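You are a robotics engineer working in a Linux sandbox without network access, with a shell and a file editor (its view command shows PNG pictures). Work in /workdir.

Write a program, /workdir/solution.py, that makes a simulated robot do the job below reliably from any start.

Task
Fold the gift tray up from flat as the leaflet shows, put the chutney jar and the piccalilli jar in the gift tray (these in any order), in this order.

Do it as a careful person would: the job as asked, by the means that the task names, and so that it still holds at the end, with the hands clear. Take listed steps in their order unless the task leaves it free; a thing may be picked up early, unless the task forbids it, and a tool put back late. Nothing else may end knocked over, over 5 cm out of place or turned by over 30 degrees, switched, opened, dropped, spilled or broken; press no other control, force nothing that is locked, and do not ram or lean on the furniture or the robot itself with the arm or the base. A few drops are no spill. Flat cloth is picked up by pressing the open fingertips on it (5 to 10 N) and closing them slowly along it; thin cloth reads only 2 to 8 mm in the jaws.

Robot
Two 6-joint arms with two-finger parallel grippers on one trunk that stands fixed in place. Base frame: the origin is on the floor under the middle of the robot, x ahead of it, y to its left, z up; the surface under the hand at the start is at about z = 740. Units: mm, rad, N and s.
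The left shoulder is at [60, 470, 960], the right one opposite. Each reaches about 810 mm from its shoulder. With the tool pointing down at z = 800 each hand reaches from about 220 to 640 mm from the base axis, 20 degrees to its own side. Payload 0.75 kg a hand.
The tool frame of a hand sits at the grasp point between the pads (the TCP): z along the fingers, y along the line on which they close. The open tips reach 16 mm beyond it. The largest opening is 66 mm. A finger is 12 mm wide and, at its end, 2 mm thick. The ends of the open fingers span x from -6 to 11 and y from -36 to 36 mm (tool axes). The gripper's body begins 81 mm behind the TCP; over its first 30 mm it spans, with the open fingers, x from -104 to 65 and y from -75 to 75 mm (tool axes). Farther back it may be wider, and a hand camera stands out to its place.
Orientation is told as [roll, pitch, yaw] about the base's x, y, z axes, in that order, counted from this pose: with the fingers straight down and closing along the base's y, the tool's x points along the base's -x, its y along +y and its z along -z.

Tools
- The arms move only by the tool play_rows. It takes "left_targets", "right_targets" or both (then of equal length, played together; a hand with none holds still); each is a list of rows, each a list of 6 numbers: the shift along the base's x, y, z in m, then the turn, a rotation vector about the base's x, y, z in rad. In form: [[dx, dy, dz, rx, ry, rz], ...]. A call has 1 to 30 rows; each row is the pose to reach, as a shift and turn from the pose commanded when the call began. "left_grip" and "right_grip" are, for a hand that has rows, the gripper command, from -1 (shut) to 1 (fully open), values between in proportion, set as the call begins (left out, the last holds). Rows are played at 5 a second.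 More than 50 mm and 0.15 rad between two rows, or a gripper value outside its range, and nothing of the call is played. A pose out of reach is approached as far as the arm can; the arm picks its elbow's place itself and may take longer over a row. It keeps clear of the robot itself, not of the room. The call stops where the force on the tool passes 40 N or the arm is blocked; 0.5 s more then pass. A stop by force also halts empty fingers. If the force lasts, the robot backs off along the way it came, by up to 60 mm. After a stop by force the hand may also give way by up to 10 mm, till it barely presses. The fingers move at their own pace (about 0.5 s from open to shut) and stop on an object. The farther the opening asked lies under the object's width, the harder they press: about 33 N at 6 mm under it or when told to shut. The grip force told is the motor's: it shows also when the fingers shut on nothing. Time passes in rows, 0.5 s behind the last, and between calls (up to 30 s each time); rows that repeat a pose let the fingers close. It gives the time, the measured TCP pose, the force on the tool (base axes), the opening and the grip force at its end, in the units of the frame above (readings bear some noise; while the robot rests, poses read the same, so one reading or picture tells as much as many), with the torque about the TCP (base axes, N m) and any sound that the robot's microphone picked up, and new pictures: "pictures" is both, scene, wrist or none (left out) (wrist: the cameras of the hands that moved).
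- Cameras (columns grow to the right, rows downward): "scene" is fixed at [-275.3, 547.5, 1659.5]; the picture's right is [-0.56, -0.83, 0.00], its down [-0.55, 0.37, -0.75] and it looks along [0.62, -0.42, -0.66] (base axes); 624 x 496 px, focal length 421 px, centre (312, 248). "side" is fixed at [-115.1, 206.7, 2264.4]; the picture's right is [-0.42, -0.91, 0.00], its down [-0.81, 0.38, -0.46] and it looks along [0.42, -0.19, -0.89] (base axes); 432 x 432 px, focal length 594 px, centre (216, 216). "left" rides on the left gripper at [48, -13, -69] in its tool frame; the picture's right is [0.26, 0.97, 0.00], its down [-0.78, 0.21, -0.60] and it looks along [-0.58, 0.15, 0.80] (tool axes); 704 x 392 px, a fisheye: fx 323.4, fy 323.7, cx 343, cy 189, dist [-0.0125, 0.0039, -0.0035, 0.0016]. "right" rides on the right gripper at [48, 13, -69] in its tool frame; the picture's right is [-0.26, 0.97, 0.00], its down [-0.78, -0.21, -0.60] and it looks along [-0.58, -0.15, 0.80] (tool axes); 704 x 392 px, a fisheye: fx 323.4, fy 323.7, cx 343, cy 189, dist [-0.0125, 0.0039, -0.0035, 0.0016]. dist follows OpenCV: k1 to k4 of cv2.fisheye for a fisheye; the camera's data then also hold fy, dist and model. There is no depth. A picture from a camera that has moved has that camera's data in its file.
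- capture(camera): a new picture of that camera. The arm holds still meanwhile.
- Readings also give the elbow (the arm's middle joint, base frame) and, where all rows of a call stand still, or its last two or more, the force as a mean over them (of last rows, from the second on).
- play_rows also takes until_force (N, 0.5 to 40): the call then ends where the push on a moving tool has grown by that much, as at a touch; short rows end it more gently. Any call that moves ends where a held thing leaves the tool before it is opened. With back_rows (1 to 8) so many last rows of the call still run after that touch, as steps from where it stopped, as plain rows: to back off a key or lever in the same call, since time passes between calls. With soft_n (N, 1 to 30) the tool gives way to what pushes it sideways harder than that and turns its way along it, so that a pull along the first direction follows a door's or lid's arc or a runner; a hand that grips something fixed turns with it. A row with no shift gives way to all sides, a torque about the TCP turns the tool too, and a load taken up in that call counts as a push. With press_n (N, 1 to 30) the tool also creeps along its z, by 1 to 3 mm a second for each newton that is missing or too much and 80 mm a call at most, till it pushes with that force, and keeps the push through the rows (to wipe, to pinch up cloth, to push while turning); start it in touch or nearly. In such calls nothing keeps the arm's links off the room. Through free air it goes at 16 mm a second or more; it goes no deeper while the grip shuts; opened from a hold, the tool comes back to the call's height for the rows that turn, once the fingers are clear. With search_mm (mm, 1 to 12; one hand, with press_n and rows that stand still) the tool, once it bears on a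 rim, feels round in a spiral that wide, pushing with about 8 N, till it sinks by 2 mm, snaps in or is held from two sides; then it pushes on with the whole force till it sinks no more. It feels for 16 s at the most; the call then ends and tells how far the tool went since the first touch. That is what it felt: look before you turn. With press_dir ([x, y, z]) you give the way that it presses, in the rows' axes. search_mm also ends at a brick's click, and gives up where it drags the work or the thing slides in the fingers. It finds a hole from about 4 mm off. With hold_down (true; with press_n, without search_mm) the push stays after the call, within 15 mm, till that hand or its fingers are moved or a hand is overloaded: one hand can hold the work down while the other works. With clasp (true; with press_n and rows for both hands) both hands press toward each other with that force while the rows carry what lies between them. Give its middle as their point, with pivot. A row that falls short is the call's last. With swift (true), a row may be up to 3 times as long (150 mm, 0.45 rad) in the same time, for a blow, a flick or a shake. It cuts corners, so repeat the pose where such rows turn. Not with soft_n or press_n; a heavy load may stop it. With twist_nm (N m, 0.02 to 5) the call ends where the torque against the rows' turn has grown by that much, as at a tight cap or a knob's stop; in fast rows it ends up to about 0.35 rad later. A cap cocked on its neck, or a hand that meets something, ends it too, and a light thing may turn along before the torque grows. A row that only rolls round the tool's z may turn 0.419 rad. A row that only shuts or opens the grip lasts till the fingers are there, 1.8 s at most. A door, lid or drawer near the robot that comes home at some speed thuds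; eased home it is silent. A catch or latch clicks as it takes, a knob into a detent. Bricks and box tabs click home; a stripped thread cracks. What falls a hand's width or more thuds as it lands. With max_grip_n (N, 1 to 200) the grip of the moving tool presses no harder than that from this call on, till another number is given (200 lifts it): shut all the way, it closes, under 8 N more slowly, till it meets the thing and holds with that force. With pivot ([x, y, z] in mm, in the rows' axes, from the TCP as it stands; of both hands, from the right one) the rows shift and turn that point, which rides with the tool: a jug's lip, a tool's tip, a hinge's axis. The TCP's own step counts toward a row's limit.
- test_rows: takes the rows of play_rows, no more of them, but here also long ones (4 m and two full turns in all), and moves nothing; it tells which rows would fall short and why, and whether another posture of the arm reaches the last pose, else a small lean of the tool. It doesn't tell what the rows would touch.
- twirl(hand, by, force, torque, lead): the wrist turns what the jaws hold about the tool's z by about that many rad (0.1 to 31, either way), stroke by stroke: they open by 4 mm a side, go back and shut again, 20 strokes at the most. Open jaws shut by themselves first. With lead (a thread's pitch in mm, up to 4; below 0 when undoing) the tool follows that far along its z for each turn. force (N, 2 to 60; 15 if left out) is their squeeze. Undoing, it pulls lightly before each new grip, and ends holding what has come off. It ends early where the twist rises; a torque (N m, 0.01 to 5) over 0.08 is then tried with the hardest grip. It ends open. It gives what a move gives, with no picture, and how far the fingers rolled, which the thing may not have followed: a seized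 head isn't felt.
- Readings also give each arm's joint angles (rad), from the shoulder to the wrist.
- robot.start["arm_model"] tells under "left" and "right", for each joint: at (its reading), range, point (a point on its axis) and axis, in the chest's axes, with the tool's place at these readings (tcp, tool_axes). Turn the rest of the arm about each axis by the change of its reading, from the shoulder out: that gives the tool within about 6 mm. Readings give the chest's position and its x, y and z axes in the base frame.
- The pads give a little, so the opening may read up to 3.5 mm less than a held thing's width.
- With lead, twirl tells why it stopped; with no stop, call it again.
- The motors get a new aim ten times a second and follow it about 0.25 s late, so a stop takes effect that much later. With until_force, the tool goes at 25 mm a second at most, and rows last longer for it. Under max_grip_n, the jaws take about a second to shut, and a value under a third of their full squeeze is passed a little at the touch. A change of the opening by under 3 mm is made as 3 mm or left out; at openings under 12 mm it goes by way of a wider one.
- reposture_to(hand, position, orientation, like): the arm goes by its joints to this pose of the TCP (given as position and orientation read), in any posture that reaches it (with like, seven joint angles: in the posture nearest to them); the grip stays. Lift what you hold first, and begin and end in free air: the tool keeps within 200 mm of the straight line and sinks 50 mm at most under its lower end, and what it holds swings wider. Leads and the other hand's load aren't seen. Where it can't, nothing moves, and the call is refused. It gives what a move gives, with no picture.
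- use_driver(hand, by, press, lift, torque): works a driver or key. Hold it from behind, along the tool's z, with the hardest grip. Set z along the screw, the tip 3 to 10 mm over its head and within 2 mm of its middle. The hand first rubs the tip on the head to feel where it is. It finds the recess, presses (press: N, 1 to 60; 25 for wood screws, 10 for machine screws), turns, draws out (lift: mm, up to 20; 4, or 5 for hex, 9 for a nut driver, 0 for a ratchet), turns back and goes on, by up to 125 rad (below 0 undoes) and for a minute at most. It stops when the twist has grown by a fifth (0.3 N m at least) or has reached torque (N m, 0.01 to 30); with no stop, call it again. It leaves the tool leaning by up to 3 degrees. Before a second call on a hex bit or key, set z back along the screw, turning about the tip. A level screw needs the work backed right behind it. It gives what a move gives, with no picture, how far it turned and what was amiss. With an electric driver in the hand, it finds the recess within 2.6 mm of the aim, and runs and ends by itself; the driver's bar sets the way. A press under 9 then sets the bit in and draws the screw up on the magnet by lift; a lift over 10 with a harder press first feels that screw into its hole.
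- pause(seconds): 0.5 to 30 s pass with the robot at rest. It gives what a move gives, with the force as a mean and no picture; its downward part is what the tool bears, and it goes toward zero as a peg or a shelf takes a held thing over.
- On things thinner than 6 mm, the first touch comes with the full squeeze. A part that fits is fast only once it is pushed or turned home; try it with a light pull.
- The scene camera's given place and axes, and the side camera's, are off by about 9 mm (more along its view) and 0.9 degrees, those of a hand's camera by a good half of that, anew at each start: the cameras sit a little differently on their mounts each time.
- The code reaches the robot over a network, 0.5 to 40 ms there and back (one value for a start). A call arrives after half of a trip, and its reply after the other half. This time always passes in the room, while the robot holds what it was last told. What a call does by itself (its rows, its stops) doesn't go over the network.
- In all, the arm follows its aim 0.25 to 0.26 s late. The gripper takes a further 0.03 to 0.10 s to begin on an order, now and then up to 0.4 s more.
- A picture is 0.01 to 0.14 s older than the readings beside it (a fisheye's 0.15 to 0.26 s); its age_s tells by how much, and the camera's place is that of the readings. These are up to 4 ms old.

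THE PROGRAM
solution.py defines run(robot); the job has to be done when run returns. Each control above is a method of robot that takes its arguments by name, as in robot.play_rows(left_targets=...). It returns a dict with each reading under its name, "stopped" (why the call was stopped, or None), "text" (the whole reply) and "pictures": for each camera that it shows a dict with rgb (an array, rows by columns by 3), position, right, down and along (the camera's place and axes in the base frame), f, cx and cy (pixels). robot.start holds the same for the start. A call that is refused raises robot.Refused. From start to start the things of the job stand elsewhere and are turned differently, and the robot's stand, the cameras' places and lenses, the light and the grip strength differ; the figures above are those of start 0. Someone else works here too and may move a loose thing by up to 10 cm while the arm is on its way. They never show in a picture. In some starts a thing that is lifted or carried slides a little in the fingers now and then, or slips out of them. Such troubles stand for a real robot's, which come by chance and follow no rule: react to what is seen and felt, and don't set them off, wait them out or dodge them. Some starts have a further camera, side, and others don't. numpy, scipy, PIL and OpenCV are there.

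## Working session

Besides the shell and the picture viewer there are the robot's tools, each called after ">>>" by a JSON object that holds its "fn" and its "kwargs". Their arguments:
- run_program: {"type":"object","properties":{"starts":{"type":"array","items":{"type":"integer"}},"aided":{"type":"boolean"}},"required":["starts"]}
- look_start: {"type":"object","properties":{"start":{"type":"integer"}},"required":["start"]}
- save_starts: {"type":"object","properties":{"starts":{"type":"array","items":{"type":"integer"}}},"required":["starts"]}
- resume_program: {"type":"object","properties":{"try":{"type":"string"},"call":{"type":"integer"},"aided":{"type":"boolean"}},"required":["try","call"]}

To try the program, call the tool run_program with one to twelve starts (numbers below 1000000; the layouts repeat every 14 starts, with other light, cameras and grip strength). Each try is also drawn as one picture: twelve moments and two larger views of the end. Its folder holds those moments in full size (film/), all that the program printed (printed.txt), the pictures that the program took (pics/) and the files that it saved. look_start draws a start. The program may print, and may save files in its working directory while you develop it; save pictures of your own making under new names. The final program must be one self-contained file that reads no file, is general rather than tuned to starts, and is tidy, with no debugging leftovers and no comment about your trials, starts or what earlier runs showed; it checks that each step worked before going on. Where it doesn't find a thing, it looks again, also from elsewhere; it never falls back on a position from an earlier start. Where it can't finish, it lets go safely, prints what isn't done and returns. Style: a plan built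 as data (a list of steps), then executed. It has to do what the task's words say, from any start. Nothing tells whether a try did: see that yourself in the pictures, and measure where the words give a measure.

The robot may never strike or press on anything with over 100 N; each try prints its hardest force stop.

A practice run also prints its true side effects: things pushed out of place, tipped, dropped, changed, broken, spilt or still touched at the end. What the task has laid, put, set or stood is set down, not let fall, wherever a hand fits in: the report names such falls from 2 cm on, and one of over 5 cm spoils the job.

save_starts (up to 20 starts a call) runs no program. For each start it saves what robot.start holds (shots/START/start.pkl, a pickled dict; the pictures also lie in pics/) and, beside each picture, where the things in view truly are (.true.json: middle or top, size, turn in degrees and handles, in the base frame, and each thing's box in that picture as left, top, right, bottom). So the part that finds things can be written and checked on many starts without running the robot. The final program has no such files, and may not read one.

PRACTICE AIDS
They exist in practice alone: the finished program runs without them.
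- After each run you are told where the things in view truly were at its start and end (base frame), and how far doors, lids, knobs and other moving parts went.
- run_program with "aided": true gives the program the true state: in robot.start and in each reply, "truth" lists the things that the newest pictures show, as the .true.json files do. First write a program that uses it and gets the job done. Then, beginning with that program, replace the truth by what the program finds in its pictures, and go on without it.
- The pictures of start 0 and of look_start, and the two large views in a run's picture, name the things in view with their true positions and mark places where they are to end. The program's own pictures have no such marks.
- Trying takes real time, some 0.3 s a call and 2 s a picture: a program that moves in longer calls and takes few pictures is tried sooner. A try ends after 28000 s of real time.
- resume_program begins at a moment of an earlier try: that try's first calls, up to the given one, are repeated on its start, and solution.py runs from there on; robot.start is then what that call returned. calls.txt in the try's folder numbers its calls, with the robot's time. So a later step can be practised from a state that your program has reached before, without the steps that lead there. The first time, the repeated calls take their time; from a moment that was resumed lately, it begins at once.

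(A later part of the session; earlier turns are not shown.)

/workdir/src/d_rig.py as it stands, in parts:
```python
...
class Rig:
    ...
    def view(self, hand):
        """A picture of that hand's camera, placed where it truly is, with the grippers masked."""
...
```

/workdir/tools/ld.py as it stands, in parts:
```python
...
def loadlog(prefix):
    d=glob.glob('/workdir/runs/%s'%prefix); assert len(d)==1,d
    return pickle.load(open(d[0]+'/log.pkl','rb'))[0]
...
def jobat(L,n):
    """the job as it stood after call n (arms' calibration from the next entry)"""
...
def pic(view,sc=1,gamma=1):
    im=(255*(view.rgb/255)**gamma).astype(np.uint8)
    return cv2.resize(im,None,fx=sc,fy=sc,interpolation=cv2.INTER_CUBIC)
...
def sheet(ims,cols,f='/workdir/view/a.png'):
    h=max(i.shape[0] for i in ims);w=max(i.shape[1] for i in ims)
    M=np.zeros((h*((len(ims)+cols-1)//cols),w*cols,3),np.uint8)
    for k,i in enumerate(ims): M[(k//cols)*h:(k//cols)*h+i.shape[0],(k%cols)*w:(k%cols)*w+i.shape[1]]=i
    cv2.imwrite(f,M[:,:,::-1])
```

>>> {"fn": "run_program", "kwargs": {"starts": [126,104,106,109,113,122,43,48], "aided": true}}

```text
start 126: the program ran to its end; ended at 71 s after 26 calls; force stops 0; side effects: none; picture: runs/053_start126/film.png
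truly, at the start (base frame, mm): gift tray middle [451.0, -65.0, 741.0], turned 98.0 degrees; chutney jar middle [680.0, 243.0, 762.0], turned 179.0 degrees; gift tray inside top [447.0, -65.0, 742.0], turned 98.0 degrees; piccalilli jar middle [333.0, -403.0, 762.0], turned -117.0 degrees; gift tray left back ear middle [385.0, -182.0, 741.0], turned to 0.0 degrees (shut 90.0, open 0.0); gift tray left wall top middle [469.0, -204.0, 741.0], turned to -0.0 degrees (shut 90.0, open 0.0); gift tray left outer wall middle [466.0, -176.0, 741.0], turned to 0.0 degrees (shut 90.0, open 0.0); gift tray left inner wall middle [473.0, -232.0, 741.0], turned to -0.0 degrees (shut 90.0, open 0.0); gift tray back wall middle [370.0, -76.0, 741.0], turned to -0.0 degrees (shut 90.0, open 0.0); gift tray left front ear middle [545.0, -161.0, 741.0], turned to -0.0 degrees (shut 90.0, open 0.0); gift tray front wall middle [532.0, -54.0, 741.0], turned to -0.0 degrees (shut 90.0, open 0.0); gift tray right back ear middle [357.0, 32.0, 741.0], turned to -0.0 degrees (shut 90.0, open 0.0); gift tray right outer wall middle [436.0, 46.0, 741.0], turned to 0.0 degrees (shut 90.0, open 0.0); gift tray right wall top middle [433.0, 74.0, 741.0], turned to -0.0 degrees (shut 90.0, open 0.0); gift tray right front ear middle [517.0, 53.0, 741.0], turned to -0.0 degrees (shut 90.0, open 0.0); gift tray right inner wall middle [429.0, 102.0, 741.0], turned to -0.0 degrees (shut 90.0, open 0.0)
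truly, at the end (base frame, mm): gift tray middle [451.0, -65.0, 741.0], turned 98.0 degrees; chutney jar middle [502.0, 430.0, 762.0], turned 179.0 degrees; gift tray inside top [447.0, -65.0, 742.0], turned 98.0 degrees; piccalilli jar middle [333.0, -403.0, 762.0], turned -117.0 degrees; gift tray left back ear middle [385.0, -182.0, 741.0], turned to 0.0 degrees (shut 90.0, open 0.0); gift tray back wall middle [370.0, -76.0, 741.0], turned to -0.0 degrees (shut 90.0, open 0.0); gift tray left outer wall middle [466.0, -176.0, 741.0], turned to 0.0 degrees (shut 90.0, open 0.0); gift tray right inner wall middle [429.0, 102.0, 741.0], turned to -0.0 degrees (shut 90.0, open 0.0); gift tray left wall top middle [469.0, -204.0, 741.0], turned to -0.0 degrees (shut 90.0, open 0.0); gift tray right wall top middle [433.0, 74.0, 741.0], turned to -0.0 degrees (shut 90.0, open 0.0); gift tray left inner wall middle [473.0, -232.0, 741.0], turned to -0.0 degrees (shut 90.0, open 0.0); gift tray right outer wall middle [436.0, 46.0, 741.0], turned to 0.0 degrees (shut 90.0, open 0.0); gift tray right back ear middle [357.0, 32.0, 741.0], turned to -0.0 degrees (shut 90.0, open 0.0); gift tray left front ear middle [545.0, -161.0, 741.0], turned to -0.0 degrees (shut 90.0, open 0.0); gift tray right front ear middle [517.0, 53.0, 741.0], turned to -0.0 degrees (shut 90.0, open 0.0); gift tray front wall middle [532.0, -54.0, 741.0], turned to -0.0 degrees (shut 90.0, open 0.0)
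truly, parts that move: gift tray left back ear turns from 90 (shut) to 0 (open) degrees: 0 at the start, 0 to 0 on the way, 0 at the end; gift tray left wall top turns from 90 (shut) to 0 (open) degrees: -0 at the start, -0 to -0 on the way, -0 at the end; gift tray left outer wall turns from 90 (shut) to 0 (open) degrees: 0 at the start, 0 to 0 on the way, 0 at the end; gift tray left inner wall turns from 90 (shut) to 0 (open) degrees: -0 at the start, -0 to -0 on the way, -0 at the end; gift tray back wall turns from 90 (shut) to 0 (open) degrees: -0 at the start, -0 to -0 on the way, -0 at the end; gift tray left front ear turns from 90 (shut) to 0 (open) degrees: -0 at the start, -0 to -0 on the way, -0 at the end; gift tray front wall turns from 90 (shut) to 0 (open) degrees: -0 at the start, -0 to -0 on the way, -0 at the end; gift tray right back ear turns from 90 (shut) to 0 (open) degrees: -0 at the start, -0 to -0 on the way, -0 at the end
P: Not done: turn a long wall to the right hand; lift the edge of the long wall on the rig

start 104: the program ran to its end; ended at 52 s after 21 calls; force stops 0; side effects: none; picture: runs/053_start104/film.png
truly, at the start (base frame, mm): gift tray middle [372.0, -61.0, 741.0], turned -24.0 degrees; chutney jar middle [451.0, 257.0, 762.0], turned -40.0 degrees; gift tray inside top [374.0, -58.0, 742.0], turned -24.0 degrees; piccalilli jar middle [547.0, -341.0, 762.0], turned 119.0 degrees; gift tray left back ear middle [306.0, 56.0, 741.0], turned to 0.0 degrees (shut 90.0, open 0.0); gift tray back wall middle [405.0, 14.0, 741.0], turned to -0.0 degrees (shut 90.0, open 0.0); gift tray left outer wall middle [270.0, -16.0, 741.0], turned to 0.0 degrees (shut 90.0, open 0.0); gift tray left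 wall top middle [244.0, -5.0, 741.0], turned to -0.0 degrees (shut 90.0, open 0.0); gift tray left inner wall middle [218.0, 6.0, 741.0], turned to -0.0 degrees (shut 90.0, open 0.0); gift tray right back ear middle [503.0, -31.0, 741.0], turned to -0.0 degrees (shut 90.0, open 0.0); gift tray left front ear middle [241.0, -92.0, 741.0], turned to -0.0 degrees (shut 90.0, open 0.0); gift tray front wall middle [339.0, -137.0, 741.0], turned to -0.0 degrees (shut 90.0, open 0.0); gift tray right outer wall middle [475.0, -106.0, 741.0], turned to 0.0 degrees (shut 90.0, open 0.0); gift tray right wall top middle [501.0, -118.0, 741.0], turned to -0.0 degrees (shut 90.0, open 0.0); gift tray right inner wall middle [526.0, -129.0, 741.0], turned to -0.0 degrees (shut 90.0, open 0.0); gift tray right front ear middle [439.0, -178.0, 741.0], turned to -0.0 degrees (shut 90.0, open 0.0)
truly, at the end (base frame, mm): gift tray middle [372.0, -61.0, 741.0], turned -24.0 degrees; chutney jar middle [428.0, 417.0, 762.0], turned -39.0 degrees; gift tray inside top [374.0, -58.0, 742.0], turned -24.0 degrees; piccalilli jar middle [547.0, -341.0, 762.0], turned 119.0 degrees; gift tray front wall middle [339.0, -137.0, 741.0], turned to -0.0 degrees (shut 90.0, open 0.0); gift tray right front ear middle [439.0, -178.0, 741.0], turned to -0.0 degrees (shut 90.0, open 0.0); gift tray right outer wall middle [475.0, -106.0, 741.0], turned to 0.0 degrees (shut 90.0, open 0.0); gift tray left back ear middle [306.0, 56.0, 741.0], turned to 0.0 degrees (shut 90.0, open 0.0); gift tray right wall top middle [501.0, -118.0, 741.0], turned to -0.0 degrees (shut 90.0, open 0.0); gift tray left front ear middle [241.0, -92.0, 741.0], turned to -0.0 degrees (shut 90.0, open 0.0); gift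 tray back wall middle [405.0, 14.0, 741.0], turned to -0.0 degrees (shut 90.0, open 0.0); gift tray right inner wall middle [526.0, -129.0, 741.0], turned to -0.0 degrees (shut 90.0, open 0.0); gift tray left outer wall middle [270.0, -16.0, 741.0], turned to 0.0 degrees (shut 90.0, open 0.0); gift tray right back ear middle [503.0, -31.0, 741.0], turned to -0.0 degrees (shut 90.0, open 0.0); gift tray left wall top middle [244.0, -5.0, 741.0], turned to -0.0 degrees (shut 90.0, open 0.0); gift tray left inner wall middle [218.0, 6.0, 741.0], turned to -0.0 degrees (shut 90.0, open 0.0)
truly, parts that move: gift tray left back ear turns from 90 (shut) to 0 (open) degrees: 0 at the start, 0 to 0 on the way, 0 at the end; gift tray back wall turns from 90 (shut) to 0 (open) degrees: -0 at the start, -0 to -0 on the way, -0 at the end; gift tray left outer wall turns from 90 (shut) to 0 (open) degrees: 0 at the start, 0 to 0 on the way, 0 at the end; gift tray left wall top turns from 90 (shut) to 0 (open) degrees: -0 at the start, -0 to -0 on the way, -0 at the end; gift tray left inner wall turns from 90 (shut) to 0 (open) degrees: -0 at the start, -0 to -0 on the way, -0 at the end; gift tray right back ear turns from 90 (shut) to 0 (open) degrees: -0 at the start, -0 to -0 on the way, -0 at the end; gift tray left front ear turns from 90 (shut) to 0 (open) degrees: -0 at the start, -0 to -0 on the way, -0 at the end; gift tray front wall turns from 90 (shut) to 0 (open) degrees: -0 at the start, -0 to -0 on the way, -0 at the end
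P: Not done: turn a long wall to the right hand; lift the edge of the long wall on the rig

start 106: the program ran to its end; ended at 50 s after 21 calls; force stops 0; side effects: none; picture: runs/053_start106/film.png
truly, at the start (base frame, mm): gift tray middle [422.0, -53.0, 741.0], turned -137.0 degrees; chutney jar middle [514.0, 411.0, 762.0], turned -145.0 degrees; gift tray inside top [425.0, -56.0, 742.0], turned -137.0 degrees; piccalilli jar middle [378.0, -318.0, 762.0], turned 91.0 degrees; gift tray right front ear middle [288.0, -67.0, 741.0], turned to -0.0 degrees (shut 90.0, open 0.0); gift tray right wall top middle [319.0, -148.0, 741.0], turned to -0.0 degrees (shut 90.0, open 0.0); gift tray right inner wall middle [299.0, -167.0, 741.0], turned to -0.0 degrees (shut 90.0, open 0.0); gift tray right outer wall middle [340.0, -129.0, 741.0], turned to 0.0 degrees (shut 90.0, open 0.0); gift tray front wall middle [366.0, 7.0, 741.0], turned to -0.0 degrees (shut 90.0, open 0.0); gift tray right back ear middle [397.0, -185.0, 741.0], turned to -0.0 degrees (shut 90.0, open 0.0); gift tray left front ear middle [446.0, 79.0, 741.0], turned to -0.0 degrees (shut 90.0, open 0.0); gift tray back wall middle [478.0, -113.0, 741.0], turned to -0.0 degrees (shut 90.0, open 0.0); gift tray left outer wall middle [504.0, 23.0, 741.0], turned to 0.0 degrees (shut 90.0, open 0.0); gift tray left wall top middle [525.0, 42.0, 741.0], turned to -0.0 degrees (shut 90.0, open 0.0); gift tray left inner wall middle [545.0, 61.0, 741.0], turned to -0.0 degrees (shut 90.0, open 0.0); gift tray left back ear middle [556.0, -39.0, 741.0], turned to 0.0 degrees (shut 90.0, open 0.0)
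truly, at the end (base frame, mm): gift tray middle [422.0, -53.0, 741.0], turned -137.0 degrees; chutney jar middle [514.0, 411.0, 762.0], turned -145.0 degrees; gift tray inside top [425.0, -56.0, 742.0], turned -137.0 degrees; piccalilli jar middle [423.0, -426.0, 762.0], turned 91.0 degrees; gift tray right back ear middle [397.0, -185.0, 741.0], turned to -0.0 degrees (shut 90.0, open 0.0); gift tray right outer wall middle [340.0, -129.0, 741.0], turned to 0.0 degrees (shut 90.0, open 0.0); gift tray right wall top middle [319.0, -148.0, 741.0], turned to -0.0 degrees (shut 90.0, open 0.0); gift tray right inner wall middle [299.0, -167.0, 741.0], turned to -0.0 degrees (shut 90.0, open 0.0); gift tray left front ear middle [446.0, 79.0, 741.0], turned to -0.0 degrees (shut 90.0, open 0.0); gift tray back wall middle [478.0, -113.0, 741.0], turned to -0.0 degrees (shut 90.0, open 0.0); gift tray right front ear middle [288.0, -67.0, 741.0], turned to -0.0 degrees (shut 90.0, open 0.0); gift tray front wall middle [366.0, 7.0, 741.0], turned to -0.0 degrees (shut 90.0, open 0.0); gift tray left outer wall middle [504.0, 23.0, 741.0], turned to 0.0 degrees (shut 90.0, open 0.0); gift tray left wall top middle [525.0, 42.0, 741.0], turned to -0.0 degrees (shut 90.0, open 0.0); gift tray left inner wall middle [545.0, 61.0, 741.0], turned to -0.0 degrees (shut 90.0, open 0.0); gift tray left back ear middle [556.0, -39.0, 741.0], turned to 0.0 degrees (shut 90.0, open 0.0)
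truly, parts that move: gift tray right front ear turns from 90 (shut) to 0 (open) degrees: -0 at the start, -0 to -0 on the way, -0 at the end; gift tray right wall top turns from 90 (shut) to 0 (open) degrees: -0 at the start, -0 to -0 on the way, -0 at the end; gift tray right inner wall turns from 90 (shut) to 0 (open) degrees: -0 at the start, -0 to -0 on the way, -0 at the end; gift tray right outer wall turns from 90 (shut) to 0 (open) degrees: 0 at the start, 0 to 0 on the way, 0 at the end; gift tray front wall turns from 90 (shut) to 0 (open) degrees: -0 at the start, -0 to -0 on the way, -0 at the end; gift tray right back ear turns from 90 (shut) to 0 (open) degrees: -0 at the start, -0 to -0 on the way, -0 at the end; gift tray left front ear turns from 90 (shut) to 0 (open) degrees: -0 at the start, -0 to -0 on the way, -0 at the end; gift tray back wall turns from 90 (shut) to 0 (open) degrees: -0 at the start, -0 to -0 on the way, -0 at the end
P: Not done: turn a long wall to the right hand; lift the edge of the long wall on the rig

start 109: the program ran to its end; ended at 70 s after 25 calls; force stops 0; side effects: none; picture: runs/053_start109/film.png
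truly, at the start (base frame, mm): gift tray middle [401.0, -32.0, 741.0], turned 16.0 degrees; chutney jar middle [456.0, 213.0, 762.0], turned 161.0 degrees; gift tray inside top [400.0, -28.0, 742.0], turned 16.0 degrees; piccalilli jar middle [236.0, -280.0, 762.0], turned -87.0 degrees; gift tray back wall middle [379.0, 47.0, 741.0], turned to -0.0 degrees (shut 90.0, open 0.0); gift tray right back ear middle [483.0, 76.0, 741.0], turned to -0.0 degrees (shut 90.0, open 0.0); gift tray left back ear middle [276.0, 16.0, 741.0], turned to 0.0 degrees (shut 90.0, open 0.0); gift tray left front ear middle [320.0, -139.0, 741.0], turned to -0.0 degrees (shut 90.0, open 0.0); gift tray right outer wall middle [509.0, -1.0, 741.0], turned to 0.0 degrees (shut 90.0, open 0.0); gift tray front wall middle [424.0, -111.0, 741.0], turned to -0.0 degrees (shut 90.0, open 0.0); gift tray right wall top middle [536.0, 7.0, 741.0], turned to -0.0 degrees (shut 90.0, open 0.0); gift tray right inner wall middle [563.0, 15.0, 741.0], turned to -0.0 degrees (shut 90.0, open 0.0); gift tray left outer wall middle [294.0, -63.0, 741.0], turned to 0.0 degrees (shut 90.0, open 0.0); gift tray left wall top middle [267.0, -71.0, 741.0], turned to -0.0 degrees (shut 90.0, open 0.0); gift tray left inner wall middle [240.0, -78.0, 741.0], turned to -0.0 degrees (shut 90.0, open 0.0); gift tray right front ear middle [527.0, -79.0, 741.0], turned to -0.0 degrees (shut 90.0, open 0.0)
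truly, at the end (base frame, mm): gift tray middle [401.0, -32.0, 741.0], turned 16.0 degrees; chutney jar middle [434.0, 418.0, 762.0], turned 161.0 degrees; gift tray inside top [400.0, -28.0, 742.0], turned 16.0 degrees; piccalilli jar middle [236.0, -280.0, 762.0], turned -87.0 degrees; gift tray left front ear middle [320.0, -139.0, 741.0], turned to -0.0 degrees (shut 90.0, open 0.0); gift tray front wall middle [424.0, -111.0, 741.0], turned to -0.0 degrees (shut 90.0, open 0.0); gift tray back wall middle [379.0, 47.0, 741.0], turned to -0.0 degrees (shut 90.0, open 0.0); gift tray left outer wall middle [294.0, -63.0, 741.0], turned to 0.0 degrees (shut 90.0, open 0.0); gift tray right back ear middle [483.0, 76.0, 741.0], turned to -0.0 degrees (shut 90.0, open 0.0); gift tray left wall top middle [267.0, -71.0, 741.0], turned to -0.0 degrees (shut 90.0, open 0.0); gift tray left inner wall middle [240.0, -78.0, 741.0], turned to -0.0 degrees (shut 90.0, open 0.0); gift tray left back ear middle [276.0, 16.0, 741.0], turned to 0.0 degrees (shut 90.0, open 0.0); gift tray right front ear middle [527.0, -79.0, 741.0], turned to -0.0 degrees (shut 90.0, open 0.0); gift tray right outer wall middle [509.0, -1.0, 741.0], turned to 0.0 degrees (shut 90.0, open 0.0); gift tray right wall top middle [536.0, 7.0, 741.0], turned to -0.0 degrees (shut 90.0, open 0.0); gift tray right inner wall middle [563.0, 15.0, 741.0], turned to -0.0 degrees (shut 90.0, open 0.0)
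truly, parts that move: gift tray back wall turns from 90 (shut) to 0 (open) degrees: -0 at the start, -0 to -0 on the way, -0 at the end; gift tray right back ear turns from 90 (shut) to 0 (open) degrees: -0 at the start, -0 to -0 on the way, -0 at the end; gift tray left back ear turns from 90 (shut) to 0 (open) degrees: 0 at the start, 0 to 0 on the way, 0 at the end; gift tray left front ear turns from 90 (shut) to 0 (open) degrees: -0 at the start, -0 to -0 on the way, -0 at the end; gift tray right outer wall turns from 90 (shut) to 0 (open) degrees: 0 at the start, 0 to 0 on the way, 0 at the end; gift tray front wall turns from 90 (shut) to 0 (open) degrees: -0 at the start, -0 to -0 on the way, -0 at the end; gift tray right wall top turns from 90 (shut) to 0 (open) degrees: -0 at the start, -0 to -0 on the way, -0 at the end; gift tray right inner wall turns from 90 (shut) to 0 (open) degrees: -0 at the start, -0 to -0 on the way, -0 at the end
P: Not done: turn a long wall to the right hand; lift the edge of the long wall on the rig

start 113: the program ran to its end; ended at 73 s after 35 calls; force stops 0; side effects: none; picture: runs/053_start113/film.png
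truly, at the start (base frame, mm): gift tray middle [417.0, 4.0, 741.0], turned -123.0 degrees; chutney jar middle [358.0, 240.0, 762.0], turned -173.0 degrees; gift tray inside top [421.0, 2.0, 742.0], turned -123.0 degrees; piccalilli jar middle [450.0, -316.0, 762.0], turned 27.0 degrees; gift tray left front ear middle [409.0, 138.0, 741.0], turned to -0.0 degrees (shut 90.0, open 0.0); gift tray front wall middle [348.0, 49.0, 741.0], turned to -0.0 degrees (shut 90.0, open 0.0); gift tray right inner wall middle [326.0, -137.0, 741.0], turned to -0.0 degrees (shut 90.0, open 0.0); gift tray right wall top middle [341.0, -114.0, 741.0], turned to -0.0 degrees (shut 90.0, open 0.0); gift tray right back ear middle [426.0, -130.0, 741.0], turned to -0.0 degrees (shut 90.0, open 0.0); gift tray right outer wall middle [356.0, -90.0, 741.0], turned to 0.0 degrees (shut 90.0, open 0.0); gift tray left outer wall middle [478.0, 98.0, 741.0], turned to 0.0 degrees (shut 90.0, open 0.0); gift tray left wall top middle [494.0, 121.0, 741.0], turned to -0.0 degrees (shut 90.0, open 0.0); gift tray left inner wall middle [509.0, 145.0, 741.0], turned to -0.0 degrees (shut 90.0, open 0.0); gift tray right front ear middle [291.0, -43.0, 741.0], turned to -0.0 degrees (shut 90.0, open 0.0); gift tray back wall middle [486.0, -41.0, 741.0], turned to -0.0 degrees (shut 90.0, open 0.0); gift tray left back ear middle [544.0, 50.0, 741.0], turned to 0.0 degrees (shut 90.0, open 0.0)
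truly, at the end (base frame, mm): gift tray middle [417.0, 4.0, 741.0], turned -123.0 degrees; chutney jar middle [358.0, 429.0, 762.0], turned -173.0 degrees; gift tray inside top [421.0, 2.0, 742.0], turned -123.0 degrees; piccalilli jar middle [435.0, -424.0, 762.0], turned 27.0 degrees; gift tray left front ear middle [409.0, 138.0, 741.0], turned to -0.0 degrees (shut 90.0, open 0.0); gift tray right back ear middle [426.0, -130.0, 741.0], turned to -0.0 degrees (shut 90.0, open 0.0); gift tray right inner wall middle [326.0, -137.0, 741.0], turned to -0.0 degrees (shut 90.0, open 0.0); gift tray right wall top middle [341.0, -114.0, 741.0], turned to -0.0 degrees (shut 90.0, open 0.0); gift tray right outer wall middle [356.0, -90.0, 741.0], turned to 0.0 degrees (shut 90.0, open 0.0); gift tray front wall middle [348.0, 49.0, 741.0], turned to -0.0 degrees (shut 90.0, open 0.0); gift tray left outer wall middle [478.0, 98.0, 741.0], turned to 0.0 degrees (shut 90.0, open 0.0); gift tray left wall top middle [494.0, 121.0, 741.0], turned to -0.0 degrees (shut 90.0, open 0.0); gift tray left inner wall middle [509.0, 145.0, 741.0], turned to -0.0 degrees (shut 90.0, open 0.0); gift tray right front ear middle [291.0, -43.0, 741.0], turned to -0.0 degrees (shut 90.0, open 0.0); gift tray back wall middle [486.0, -41.0, 741.0], turned to -0.0 degrees (shut 90.0, open 0.0); gift tray left back ear middle [544.0, 50.0, 741.0], turned to 0.0 degrees (shut 90.0, open 0.0)
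truly, parts that move: gift tray left front ear turns from 90 (shut) to 0 (open) degrees: -0 at the start, -0 to -0 on the way, -0 at the end; gift tray front wall turns from 90 (shut) to 0 (open) degrees: -0 at the start, -0 to -0 on the way, -0 at the end; gift tray right inner wall turns from 90 (shut) to 0 (open) degrees: -0 at the start, -0 to -0 on the way, -0 at the end; gift tray right wall top turns from 90 (shut) to 0 (open) degrees: -0 at the start, -0 to -0 on the way, -0 at the end; gift tray right back ear turns from 90 (shut) to 0 (open) degrees: -0 at the start, -0 to -0 on the way, -0 at the end; gift tray right outer wall turns from 90 (shut) to 0 (open) degrees: 0 at the start, 0 to 0 on the way, 0 at the end; gift tray left outer wall turns from 90 (shut) to 0 (open) degrees: 0 at the start, 0 to 0 on the way, 0 at the end; gift tray left wall top turns from 90 (shut) to 0 (open) degrees: -0 at the start, -0 to -0 on the way, -0 at the end
P: Not done: turn a long wall to the right hand; lift the edge of the long wall on the rig

start 122: the program ran to its end; ended at 88 s after 39 calls; force stops 0; side effects: none; picture: runs/053_start122/film.png
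truly, at the start (base frame, mm): gift tray middle [372.0, -108.0, 741.0], turned -106.0 degrees; chutney jar middle [372.0, 233.0, 762.0], turned 124.0 degrees; gift tray inside top [376.0, -109.0, 742.0], turned -106.0 degrees; piccalilli jar middle [422.0, -309.0, 762.0], turned -175.0 degrees; gift tray right outer wall middle [342.0, -216.0, 741.0], turned to 0.0 degrees (shut 90.0, open 0.0); gift tray right wall top middle [334.0, -243.0, 741.0], turned to -0.0 degrees (shut 90.0, open 0.0); gift tray right inner wall middle [326.0, -270.0, 741.0], turned to -0.0 degrees (shut 90.0, open 0.0); gift tray right back ear middle [420.0, -234.0, 741.0], turned to -0.0 degrees (shut 90.0, open 0.0); gift tray left front ear middle [324.0, 17.0, 741.0], turned to -0.0 degrees (shut 90.0, open 0.0); gift tray right front ear middle [265.0, -190.0, 741.0], turned to -0.0 degrees (shut 90.0, open 0.0); gift tray left inner wall middle [417.0, 54.0, 741.0], turned to -0.0 degrees (shut 90.0, open 0.0); gift tray left wall top middle [410.0, 27.0, 741.0], turned to -0.0 degrees (shut 90.0, open 0.0); gift tray left outer wall middle [402.0, 0.0, 741.0], turned to 0.0 degrees (shut 90.0, open 0.0); gift tray back wall middle [451.0, -131.0, 741.0], turned to -0.0 degrees (shut 90.0, open 0.0); gift tray front wall middle [293.0, -86.0, 741.0], turned to -0.0 degrees (shut 90.0, open 0.0); gift tray left back ear middle [478.0, -26.0, 741.0], turned to 0.0 degrees (shut 90.0, open 0.0)
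truly, at the end (base frame, mm): gift tray middle [372.0, -108.0, 741.0], turned -106.0 degrees; chutney jar middle [352.0, 427.0, 762.0], turned 130.0 degrees; gift tray inside top [376.0, -109.0, 742.0], turned -106.0 degrees; piccalilli jar middle [422.0, -420.0, 762.0], turned -175.0 degrees; gift tray right outer wall middle [342.0, -216.0, 741.0], turned to 0.0 degrees (shut 90.0, open 0.0); gift tray right back ear middle [420.0, -234.0, 741.0], turned to -0.0 degrees (shut 90.0, open 0.0); gift tray right wall top middle [334.0, -243.0, 741.0], turned to -0.0 degrees (shut 90.0, open 0.0); gift tray back wall middle [451.0, -131.0, 741.0], turned to -0.0 degrees (shut 90.0, open 0.0); gift tray right front ear middle [265.0, -190.0, 741.0], turned to -0.0 degrees (shut 90.0, open 0.0); gift tray front wall middle [293.0, -86.0, 741.0], turned to -0.0 degrees (shut 90.0, open 0.0); gift tray right inner wall middle [326.0, -270.0, 741.0], turned to -0.0 degrees (shut 90.0, open 0.0); gift tray left inner wall middle [417.0, 54.0, 741.0], turned to -0.0 degrees (shut 90.0, open 0.0); gift tray left wall top middle [410.0, 27.0, 741.0], turned to -0.0 degrees (shut 90.0, open 0.0); gift tray left front ear middle [324.0, 17.0, 741.0], turned to -0.0 degrees (shut 90.0, open 0.0); gift tray left outer wall middle [402.0, 0.0, 741.0], turned to 0.0 degrees (shut 90.0, open 0.0); gift tray left back ear middle [478.0, -26.0, 741.0], turned to 0.0 degrees (shut 90.0, open 0.0)
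truly, parts that move: gift tray right outer wall turns from 90 (shut) to 0 (open) degrees: 0 at the start, 0 to 0 on the way, 0 at the end; gift tray right wall top turns from 90 (shut) to 0 (open) degrees: -0 at the start, -0 to -0 on the way, -0 at the end; gift tray right inner wall turns from 90 (shut) to 0 (open) degrees: -0 at the start, -0 to -0 on the way, -0 at the end; gift tray right back ear turns from 90 (shut) to 0 (open) degrees: -0 at the start, -0 to -0 on the way, -0 at the end; gift tray left front ear turns from 90 (shut) to 0 (open) degrees: -0 at the start, -0 to -0 on the way, -0 at the end; gift tray right front ear turns from 90 (shut) to 0 (open) degrees: -0 at the start, -0 to -0 on the way, -0 at the end; gift tray left inner wall turns from 90 (shut) to 0 (open) degrees: -0 at the start, -0 to -0 on the way, -0 at the end; gift tray left wall top turns from 90 (shut) to 0 (open) degrees: -0 at the start, -0 to -0 on the way, -0 at the end
P: Not done: turn a long wall to the right hand; lift the edge of the long wall on the rig

start 43: the program ran to its end; ended at 74 s after 35 calls; force stops 0; side effects: none; picture: runs/053_start43/film.png
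truly, at the start (base frame, mm): gift tray middle [417.0, 4.0, 741.0], turned -123.0 degrees; chutney jar middle [358.0, 240.0, 762.0], turned -173.0 degrees; gift tray inside top [421.0, 2.0, 742.0], turned -123.0 degrees; piccalilli jar middle [450.0, -316.0, 762.0], turned 27.0 degrees; gift tray front wall middle [348.0, 49.0, 741.0], turned to -0.0 degrees (shut 90.0, open 0.0); gift tray left front ear middle [409.0, 138.0, 741.0], turned to -0.0 degrees (shut 90.0, open 0.0); gift tray left outer wall middle [478.0, 98.0, 741.0], turned to 0.0 degrees (shut 90.0, open 0.0); gift tray left wall top middle [494.0, 121.0, 741.0], turned to -0.0 degrees (shut 90.0, open 0.0); gift tray right front ear middle [291.0, -43.0, 741.0], turned to -0.0 degrees (shut 90.0, open 0.0); gift tray left inner wall middle [509.0, 145.0, 741.0], turned to -0.0 degrees (shut 90.0, open 0.0); gift tray right inner wall middle [326.0, -137.0, 741.0], turned to -0.0 degrees (shut 90.0, open 0.0); gift tray right wall top middle [341.0, -114.0, 741.0], turned to -0.0 degrees (shut 90.0, open 0.0); gift tray right outer wall middle [356.0, -90.0, 741.0], turned to 0.0 degrees (shut 90.0, open 0.0); gift tray back wall middle [486.0, -41.0, 741.0], turned to -0.0 degrees (shut 90.0, open 0.0); gift tray left back ear middle [544.0, 50.0, 741.0], turned to 0.0 degrees (shut 90.0, open 0.0); gift tray right back ear middle [426.0, -130.0, 741.0], turned to -0.0 degrees (shut 90.0, open 0.0)
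truly, at the end (base frame, mm): gift tray middle [417.0, 4.0, 741.0], turned -123.0 degrees; chutney jar middle [358.0, 426.0, 762.0], turned -173.0 degrees; gift tray inside top [421.0, 2.0, 742.0], turned -123.0 degrees; piccalilli jar middle [432.0, -424.0, 762.0], turned 28.0 degrees; gift tray left front ear middle [409.0, 138.0, 741.0], turned to -0.0 degrees (shut 90.0, open 0.0); gift tray right back ear middle [426.0, -130.0, 741.0], turned to -0.0 degrees (shut 90.0, open 0.0); gift tray right inner wall middle [326.0, -137.0, 741.0], turned to -0.0 degrees (shut 90.0, open 0.0); gift tray right wall top middle [341.0, -114.0, 741.0], turned to -0.0 degrees (shut 90.0, open 0.0); gift tray right outer wall middle [356.0, -90.0, 741.0], turned to 0.0 degrees (shut 90.0, open 0.0); gift tray front wall middle [348.0, 49.0, 741.0], turned to -0.0 degrees (shut 90.0, open 0.0); gift tray left outer wall middle [478.0, 98.0, 741.0], turned to 0.0 degrees (shut 90.0, open 0.0); gift tray left wall top middle [494.0, 121.0, 741.0], turned to -0.0 degrees (shut 90.0, open 0.0); gift tray left inner wall middle [509.0, 145.0, 741.0], turned to -0.0 degrees (shut 90.0, open 0.0); gift tray right front ear middle [291.0, -43.0, 741.0], turned to -0.0 degrees (shut 90.0, open 0.0); gift tray back wall middle [486.0, -41.0, 741.0], turned to -0.0 degrees (shut 90.0, open 0.0); gift tray left back ear middle [544.0, 50.0, 741.0], turned to 0.0 degrees (shut 90.0, open 0.0)
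truly, parts that move: gift tray front wall turns from 90 (shut) to 0 (open) degrees: -0 at the start, -0 to -0 on the way, -0 at the end; gift tray left front ear turns from 90 (shut) to 0 (open) degrees: -0 at the start, -0 to -0 on the way, -0 at the end; gift tray left outer wall turns from 90 (shut) to 0 (open) degrees: 0 at the start, 0 to 0 on the way, 0 at the end; gift tray left wall top turns from 90 (shut) to 0 (open) degrees: -0 at the start, -0 to -0 on the way, -0 at the end; gift tray right front ear turns from 90 (shut) to 0 (open) degrees: -0 at the start, -0 to -0 on the way, -0 at the end; gift tray left inner wall turns from 90 (shut) to 0 (open) degrees: -0 at the start, -0 to -0 on the way, -0 at the end; gift tray right inner wall turns from 90 (shut) to 0 (open) degrees: -0 at the start, -0 to -0 on the way, -0 at the end; gift tray right wall top turns from 90 (shut) to 0 (open) degrees: -0 at the start, -0 to -0 on the way, -0 at the end
P: Not done: turn a long wall to the right hand; lift the edge of the long wall on the rig

start 48: the program ran to its end; ended at 61 s after 23 calls; force stops 0; side effects: none; picture: runs/053_start48/film.png
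truly, at the start (base frame, mm): gift tray middle [372.0, -61.0, 741.0], turned -24.0 degrees; chutney jar middle [451.0, 257.0, 762.0], turned -40.0 degrees; gift tray inside top [374.0, -58.0, 742.0], turned -24.0 degrees; piccalilli jar middle [547.0, -341.0, 762.0], turned 119.0 degrees; gift tray left back ear middle [306.0, 56.0, 741.0], turned to 0.0 degrees (shut 90.0, open 0.0); gift tray back wall middle [405.0, 14.0, 741.0], turned to -0.0 degrees (shut 90.0, open 0.0); gift tray left outer wall middle [270.0, -16.0, 741.0], turned to 0.0 degrees (shut 90.0, open 0.0); gift tray left wall top middle [244.0, -5.0, 741.0], turned to -0.0 degrees (shut 90.0, open 0.0); gift tray left inner wall middle [218.0, 6.0, 741.0], turned to -0.0 degrees (shut 90.0, open 0.0); gift tray right back ear middle [503.0, -31.0, 741.0], turned to -0.0 degrees (shut 90.0, open 0.0); gift tray left front ear middle [241.0, -92.0, 741.0], turned to -0.0 degrees (shut 90.0, open 0.0); gift tray front wall middle [339.0, -137.0, 741.0], turned to -0.0 degrees (shut 90.0, open 0.0); gift tray right outer wall middle [475.0, -106.0, 741.0], turned to 0.0 degrees (shut 90.0, open 0.0); gift tray right wall top middle [501.0, -118.0, 741.0], turned to -0.0 degrees (shut 90.0, open 0.0); gift tray right inner wall middle [526.0, -129.0, 741.0], turned to -0.0 degrees (shut 90.0, open 0.0); gift tray right front ear middle [439.0, -178.0, 741.0], turned to -0.0 degrees (shut 90.0, open 0.0)
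truly, at the end (base frame, mm): gift tray middle [372.0, -61.0, 741.0], turned -24.0 degrees; chutney jar middle [427.0, 413.0, 762.0], turned -40.0 degrees; gift tray inside top [374.0, -58.0, 742.0], turned -24.0 degrees; piccalilli jar middle [547.0, -341.0, 762.0], turned 119.0 degrees; gift tray front wall middle [339.0, -137.0, 741.0], turned to -0.0 degrees (shut 90.0, open 0.0); gift tray right front ear middle [439.0, -178.0, 741.0], turned to -0.0 degrees (shut 90.0, open 0.0); gift tray right outer wall middle [475.0, -106.0, 741.0], turned to 0.0 degrees (shut 90.0, open 0.0); gift tray left back ear middle [306.0, 56.0, 741.0], turned to 0.0 degrees (shut 90.0, open 0.0); gift tray right wall top middle [501.0, -118.0, 741.0], turned to -0.0 degrees (shut 90.0, open 0.0); gift tray left front ear middle [241.0, -92.0, 741.0], turned to -0.0 degrees (shut 90.0, open 0.0); gift tray back wall middle [405.0, 14.0, 741.0], turned to -0.0 degrees (shut 90.0, open 0.0); gift tray right inner wall middle [526.0, -129.0, 741.0], turned to -0.0 degrees (shut 90.0, open 0.0); gift tray left outer wall middle [270.0, -16.0, 741.0], turned to 0.0 degrees (shut 90.0, open 0.0); gift tray right back ear middle [503.0, -31.0, 741.0], turned to -0.0 degrees (shut 90.0, open 0.0); gift tray left wall top middle [244.0, -5.0, 741.0], turned to -0.0 degrees (shut 90.0, open 0.0); gift tray left inner wall middle [218.0, 6.0, 741.0], turned to -0.0 degrees (shut 90.0, open 0.0)
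truly, parts that move: gift tray left back ear turns from 90 (shut) to 0 (open) degrees: 0 at the start, 0 to 0 on the way, 0 at the end; gift tray back wall turns from 90 (shut) to 0 (open) degrees: -0 at the start, -0 to -0 on the way, -0 at the end; gift tray left outer wall turns from 90 (shut) to 0 (open) degrees: 0 at the start, 0 to 0 on the way, 0 at the end; gift tray left wall top turns from 90 (shut) to 0 (open) degrees: -0 at the start, -0 to -0 on the way, -0 at the end; gift tray left inner wall turns from 90 (shut) to 0 (open) degrees: -0 at the start, -0 to -0 on the way, -0 at the end; gift tray right back ear turns from 90 (shut) to 0 (open) degrees: -0 at the start, -0 to -0 on the way, -0 at the end; gift tray left front ear turns from 90 (shut) to 0 (open) degrees: -0 at the start, -0 to -0 on the way, -0 at the end; gift tray front wall turns from 90 (shut) to 0 (open) degrees: -0 at the start, -0 to -0 on the way, -0 at the end
P: Not done: turn a long wall to the right hand; lift the edge of the long wall on the rig
```

```bash
cd /workdir; for d in runs/053_*; do echo "== $d"; sed -n '/^## 2/,$p' $d/out.txt | grep -v "^##\|   L[0-9]\|Not done" | cut -c1-140; done
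```

```text
== runs/053_start104
P: clear the left jar out of the way
   lids9 (454 258 0.74 err 3 1) true 451,257,762 547,-341,762
   lids11 (454 259 0.77 err 3 2) true 451,257,762 547,-341,762
   lids20 (432 418 0.77 err 4 1) true 428,417,762 547,-341,762
== runs/053_start106
P: clear the right jar out of the way
   lids9 (385 -313 0.66 err 7 5) true 514,411,762 378,-318,762
   lids11 (385 -312 0.66 err 7 6) true 514,411,762 378,-318,762
   lids20 (432 -420 0.67 err 9 6) true 514,411,762 423,-426,762
== runs/053_start109
P: clear the left jar out of the way
   lids13 (455 214 0.77 err -1 1) true 456,213,762 236,-280,762
   lids15 (456 213 0.74 err -0 0) true 456,213,762 236,-280,762
   lids24 (429 420 0.70 err -5 2) true 434,418,762 236,-280,762
== runs/053_start113
P: clear the left jar out of the way
   lids9 (352 243 0.68 err -6 3) true 358,240,762 450,-316,762
   lids11 (352 242 0.69 err -6 2) true 358,240,762 450,-316,762
   lids20 (351 430 0.67 err -7 1) true 358,429,762 450,-316,762
P: clear the right jar out of the way
   lids23 (446 -313 0.75 err -4 3) true 358,429,762 450,-316,762
   lids25 (446 -313 0.77 err -4 3) true 358,429,762 450,-316,762
   lids34 (432 -421 0.74 err -3 3) true 358,429,762 435,-424,762
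== runs/053_start122
P: clear the left jar out of the way
   lids9 true 306,231,762 422,-309,762
   lids10 true 280,230,762 422,-309,762
   lids10 (427 -312 0.60 err 5 -3) true 280,230,762 422,-309,762
   lids11 (281 231 0.60 err 1 1) true 280,230,762 422,-309,762
   lids11 (428 -309 0.69 err 6 0) true 280,230,762 422,-309,762
   lids13 (280 230 0.67 err 0 0) true 280,230,762 422,-309,762
   lids15 (280 231 0.64 err -0 1) true 280,230,762 422,-309,762
   lids24 (352 429 0.69 err -0 2) true 352,427,762 422,-309,762
P: clear the right jar out of the way
   lids27 (428 -309 0.72 err 6 0) true 352,427,762 422,-309,762
   lids29 (429 -308 0.77 err 7 1) true 352,427,762 422,-309,762
   lids38 (429 -420 0.73 err 7 0) true 352,427,762 422,-420,762
== runs/053_start126
P: clear the left jar out of the way
   lids11 (687 232 0.92 err 7 -11) true 680,243,762 333,-403,762
   lids13 (687 231 0.91 err 7 -12) true 680,243,762 333,-403,762
   lids22 true 502,430,762 333,-403,762
P: clear the left jar out of the way
   lids25 (508 422 0.65 err 6 -8) true 502,430,762 333,-403,762
== runs/053_start43
P: clear the left jar out of the way
   lids9 (353 243 0.72 err -5 3) true 358,240,762 450,-316,762
   lids11 (353 243 0.59 err -5 3) true 358,240,762 450,-316,762
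   lids20 (351 427 0.74 err -7 1) true 358,426,762 450,-316,762
P: clear the right jar out of the way
   lids23 (447 -311 0.74 err -3 5) true 358,426,762 450,-316,762
   lids25 (448 -312 0.77 err -2 4) true 358,426,762 450,-316,762
   lids34 (429 -420 0.75 err -3 4) true 358,426,762 432,-424,762
== runs/053_start48
P: clear the left jar out of the way
   lids11 (455 262 0.65 err 4 5) true 451,257,762 547,-341,762
   lids13 (455 263 0.68 err 4 6) true 451,257,762 547,-341,762
   lids22 (431 418 0.68 err 4 5) true 427,413,762 547,-341,762
```

```bash
cd /workdir; cat > /tmp/a.py <<'E'
exec(open('/workdir/tools/ld.py').read())
L=loadlog('053_start126'); ims=[]
for n in (11,13,22,25):
    j=jobat(L,n); v=j.rig.view('left'); ims.append(pic(v,0.8))
sheet(ims,2,'/tmp/m.png')
E
python3 /tmp/a.py
```

```text
(no output)
```

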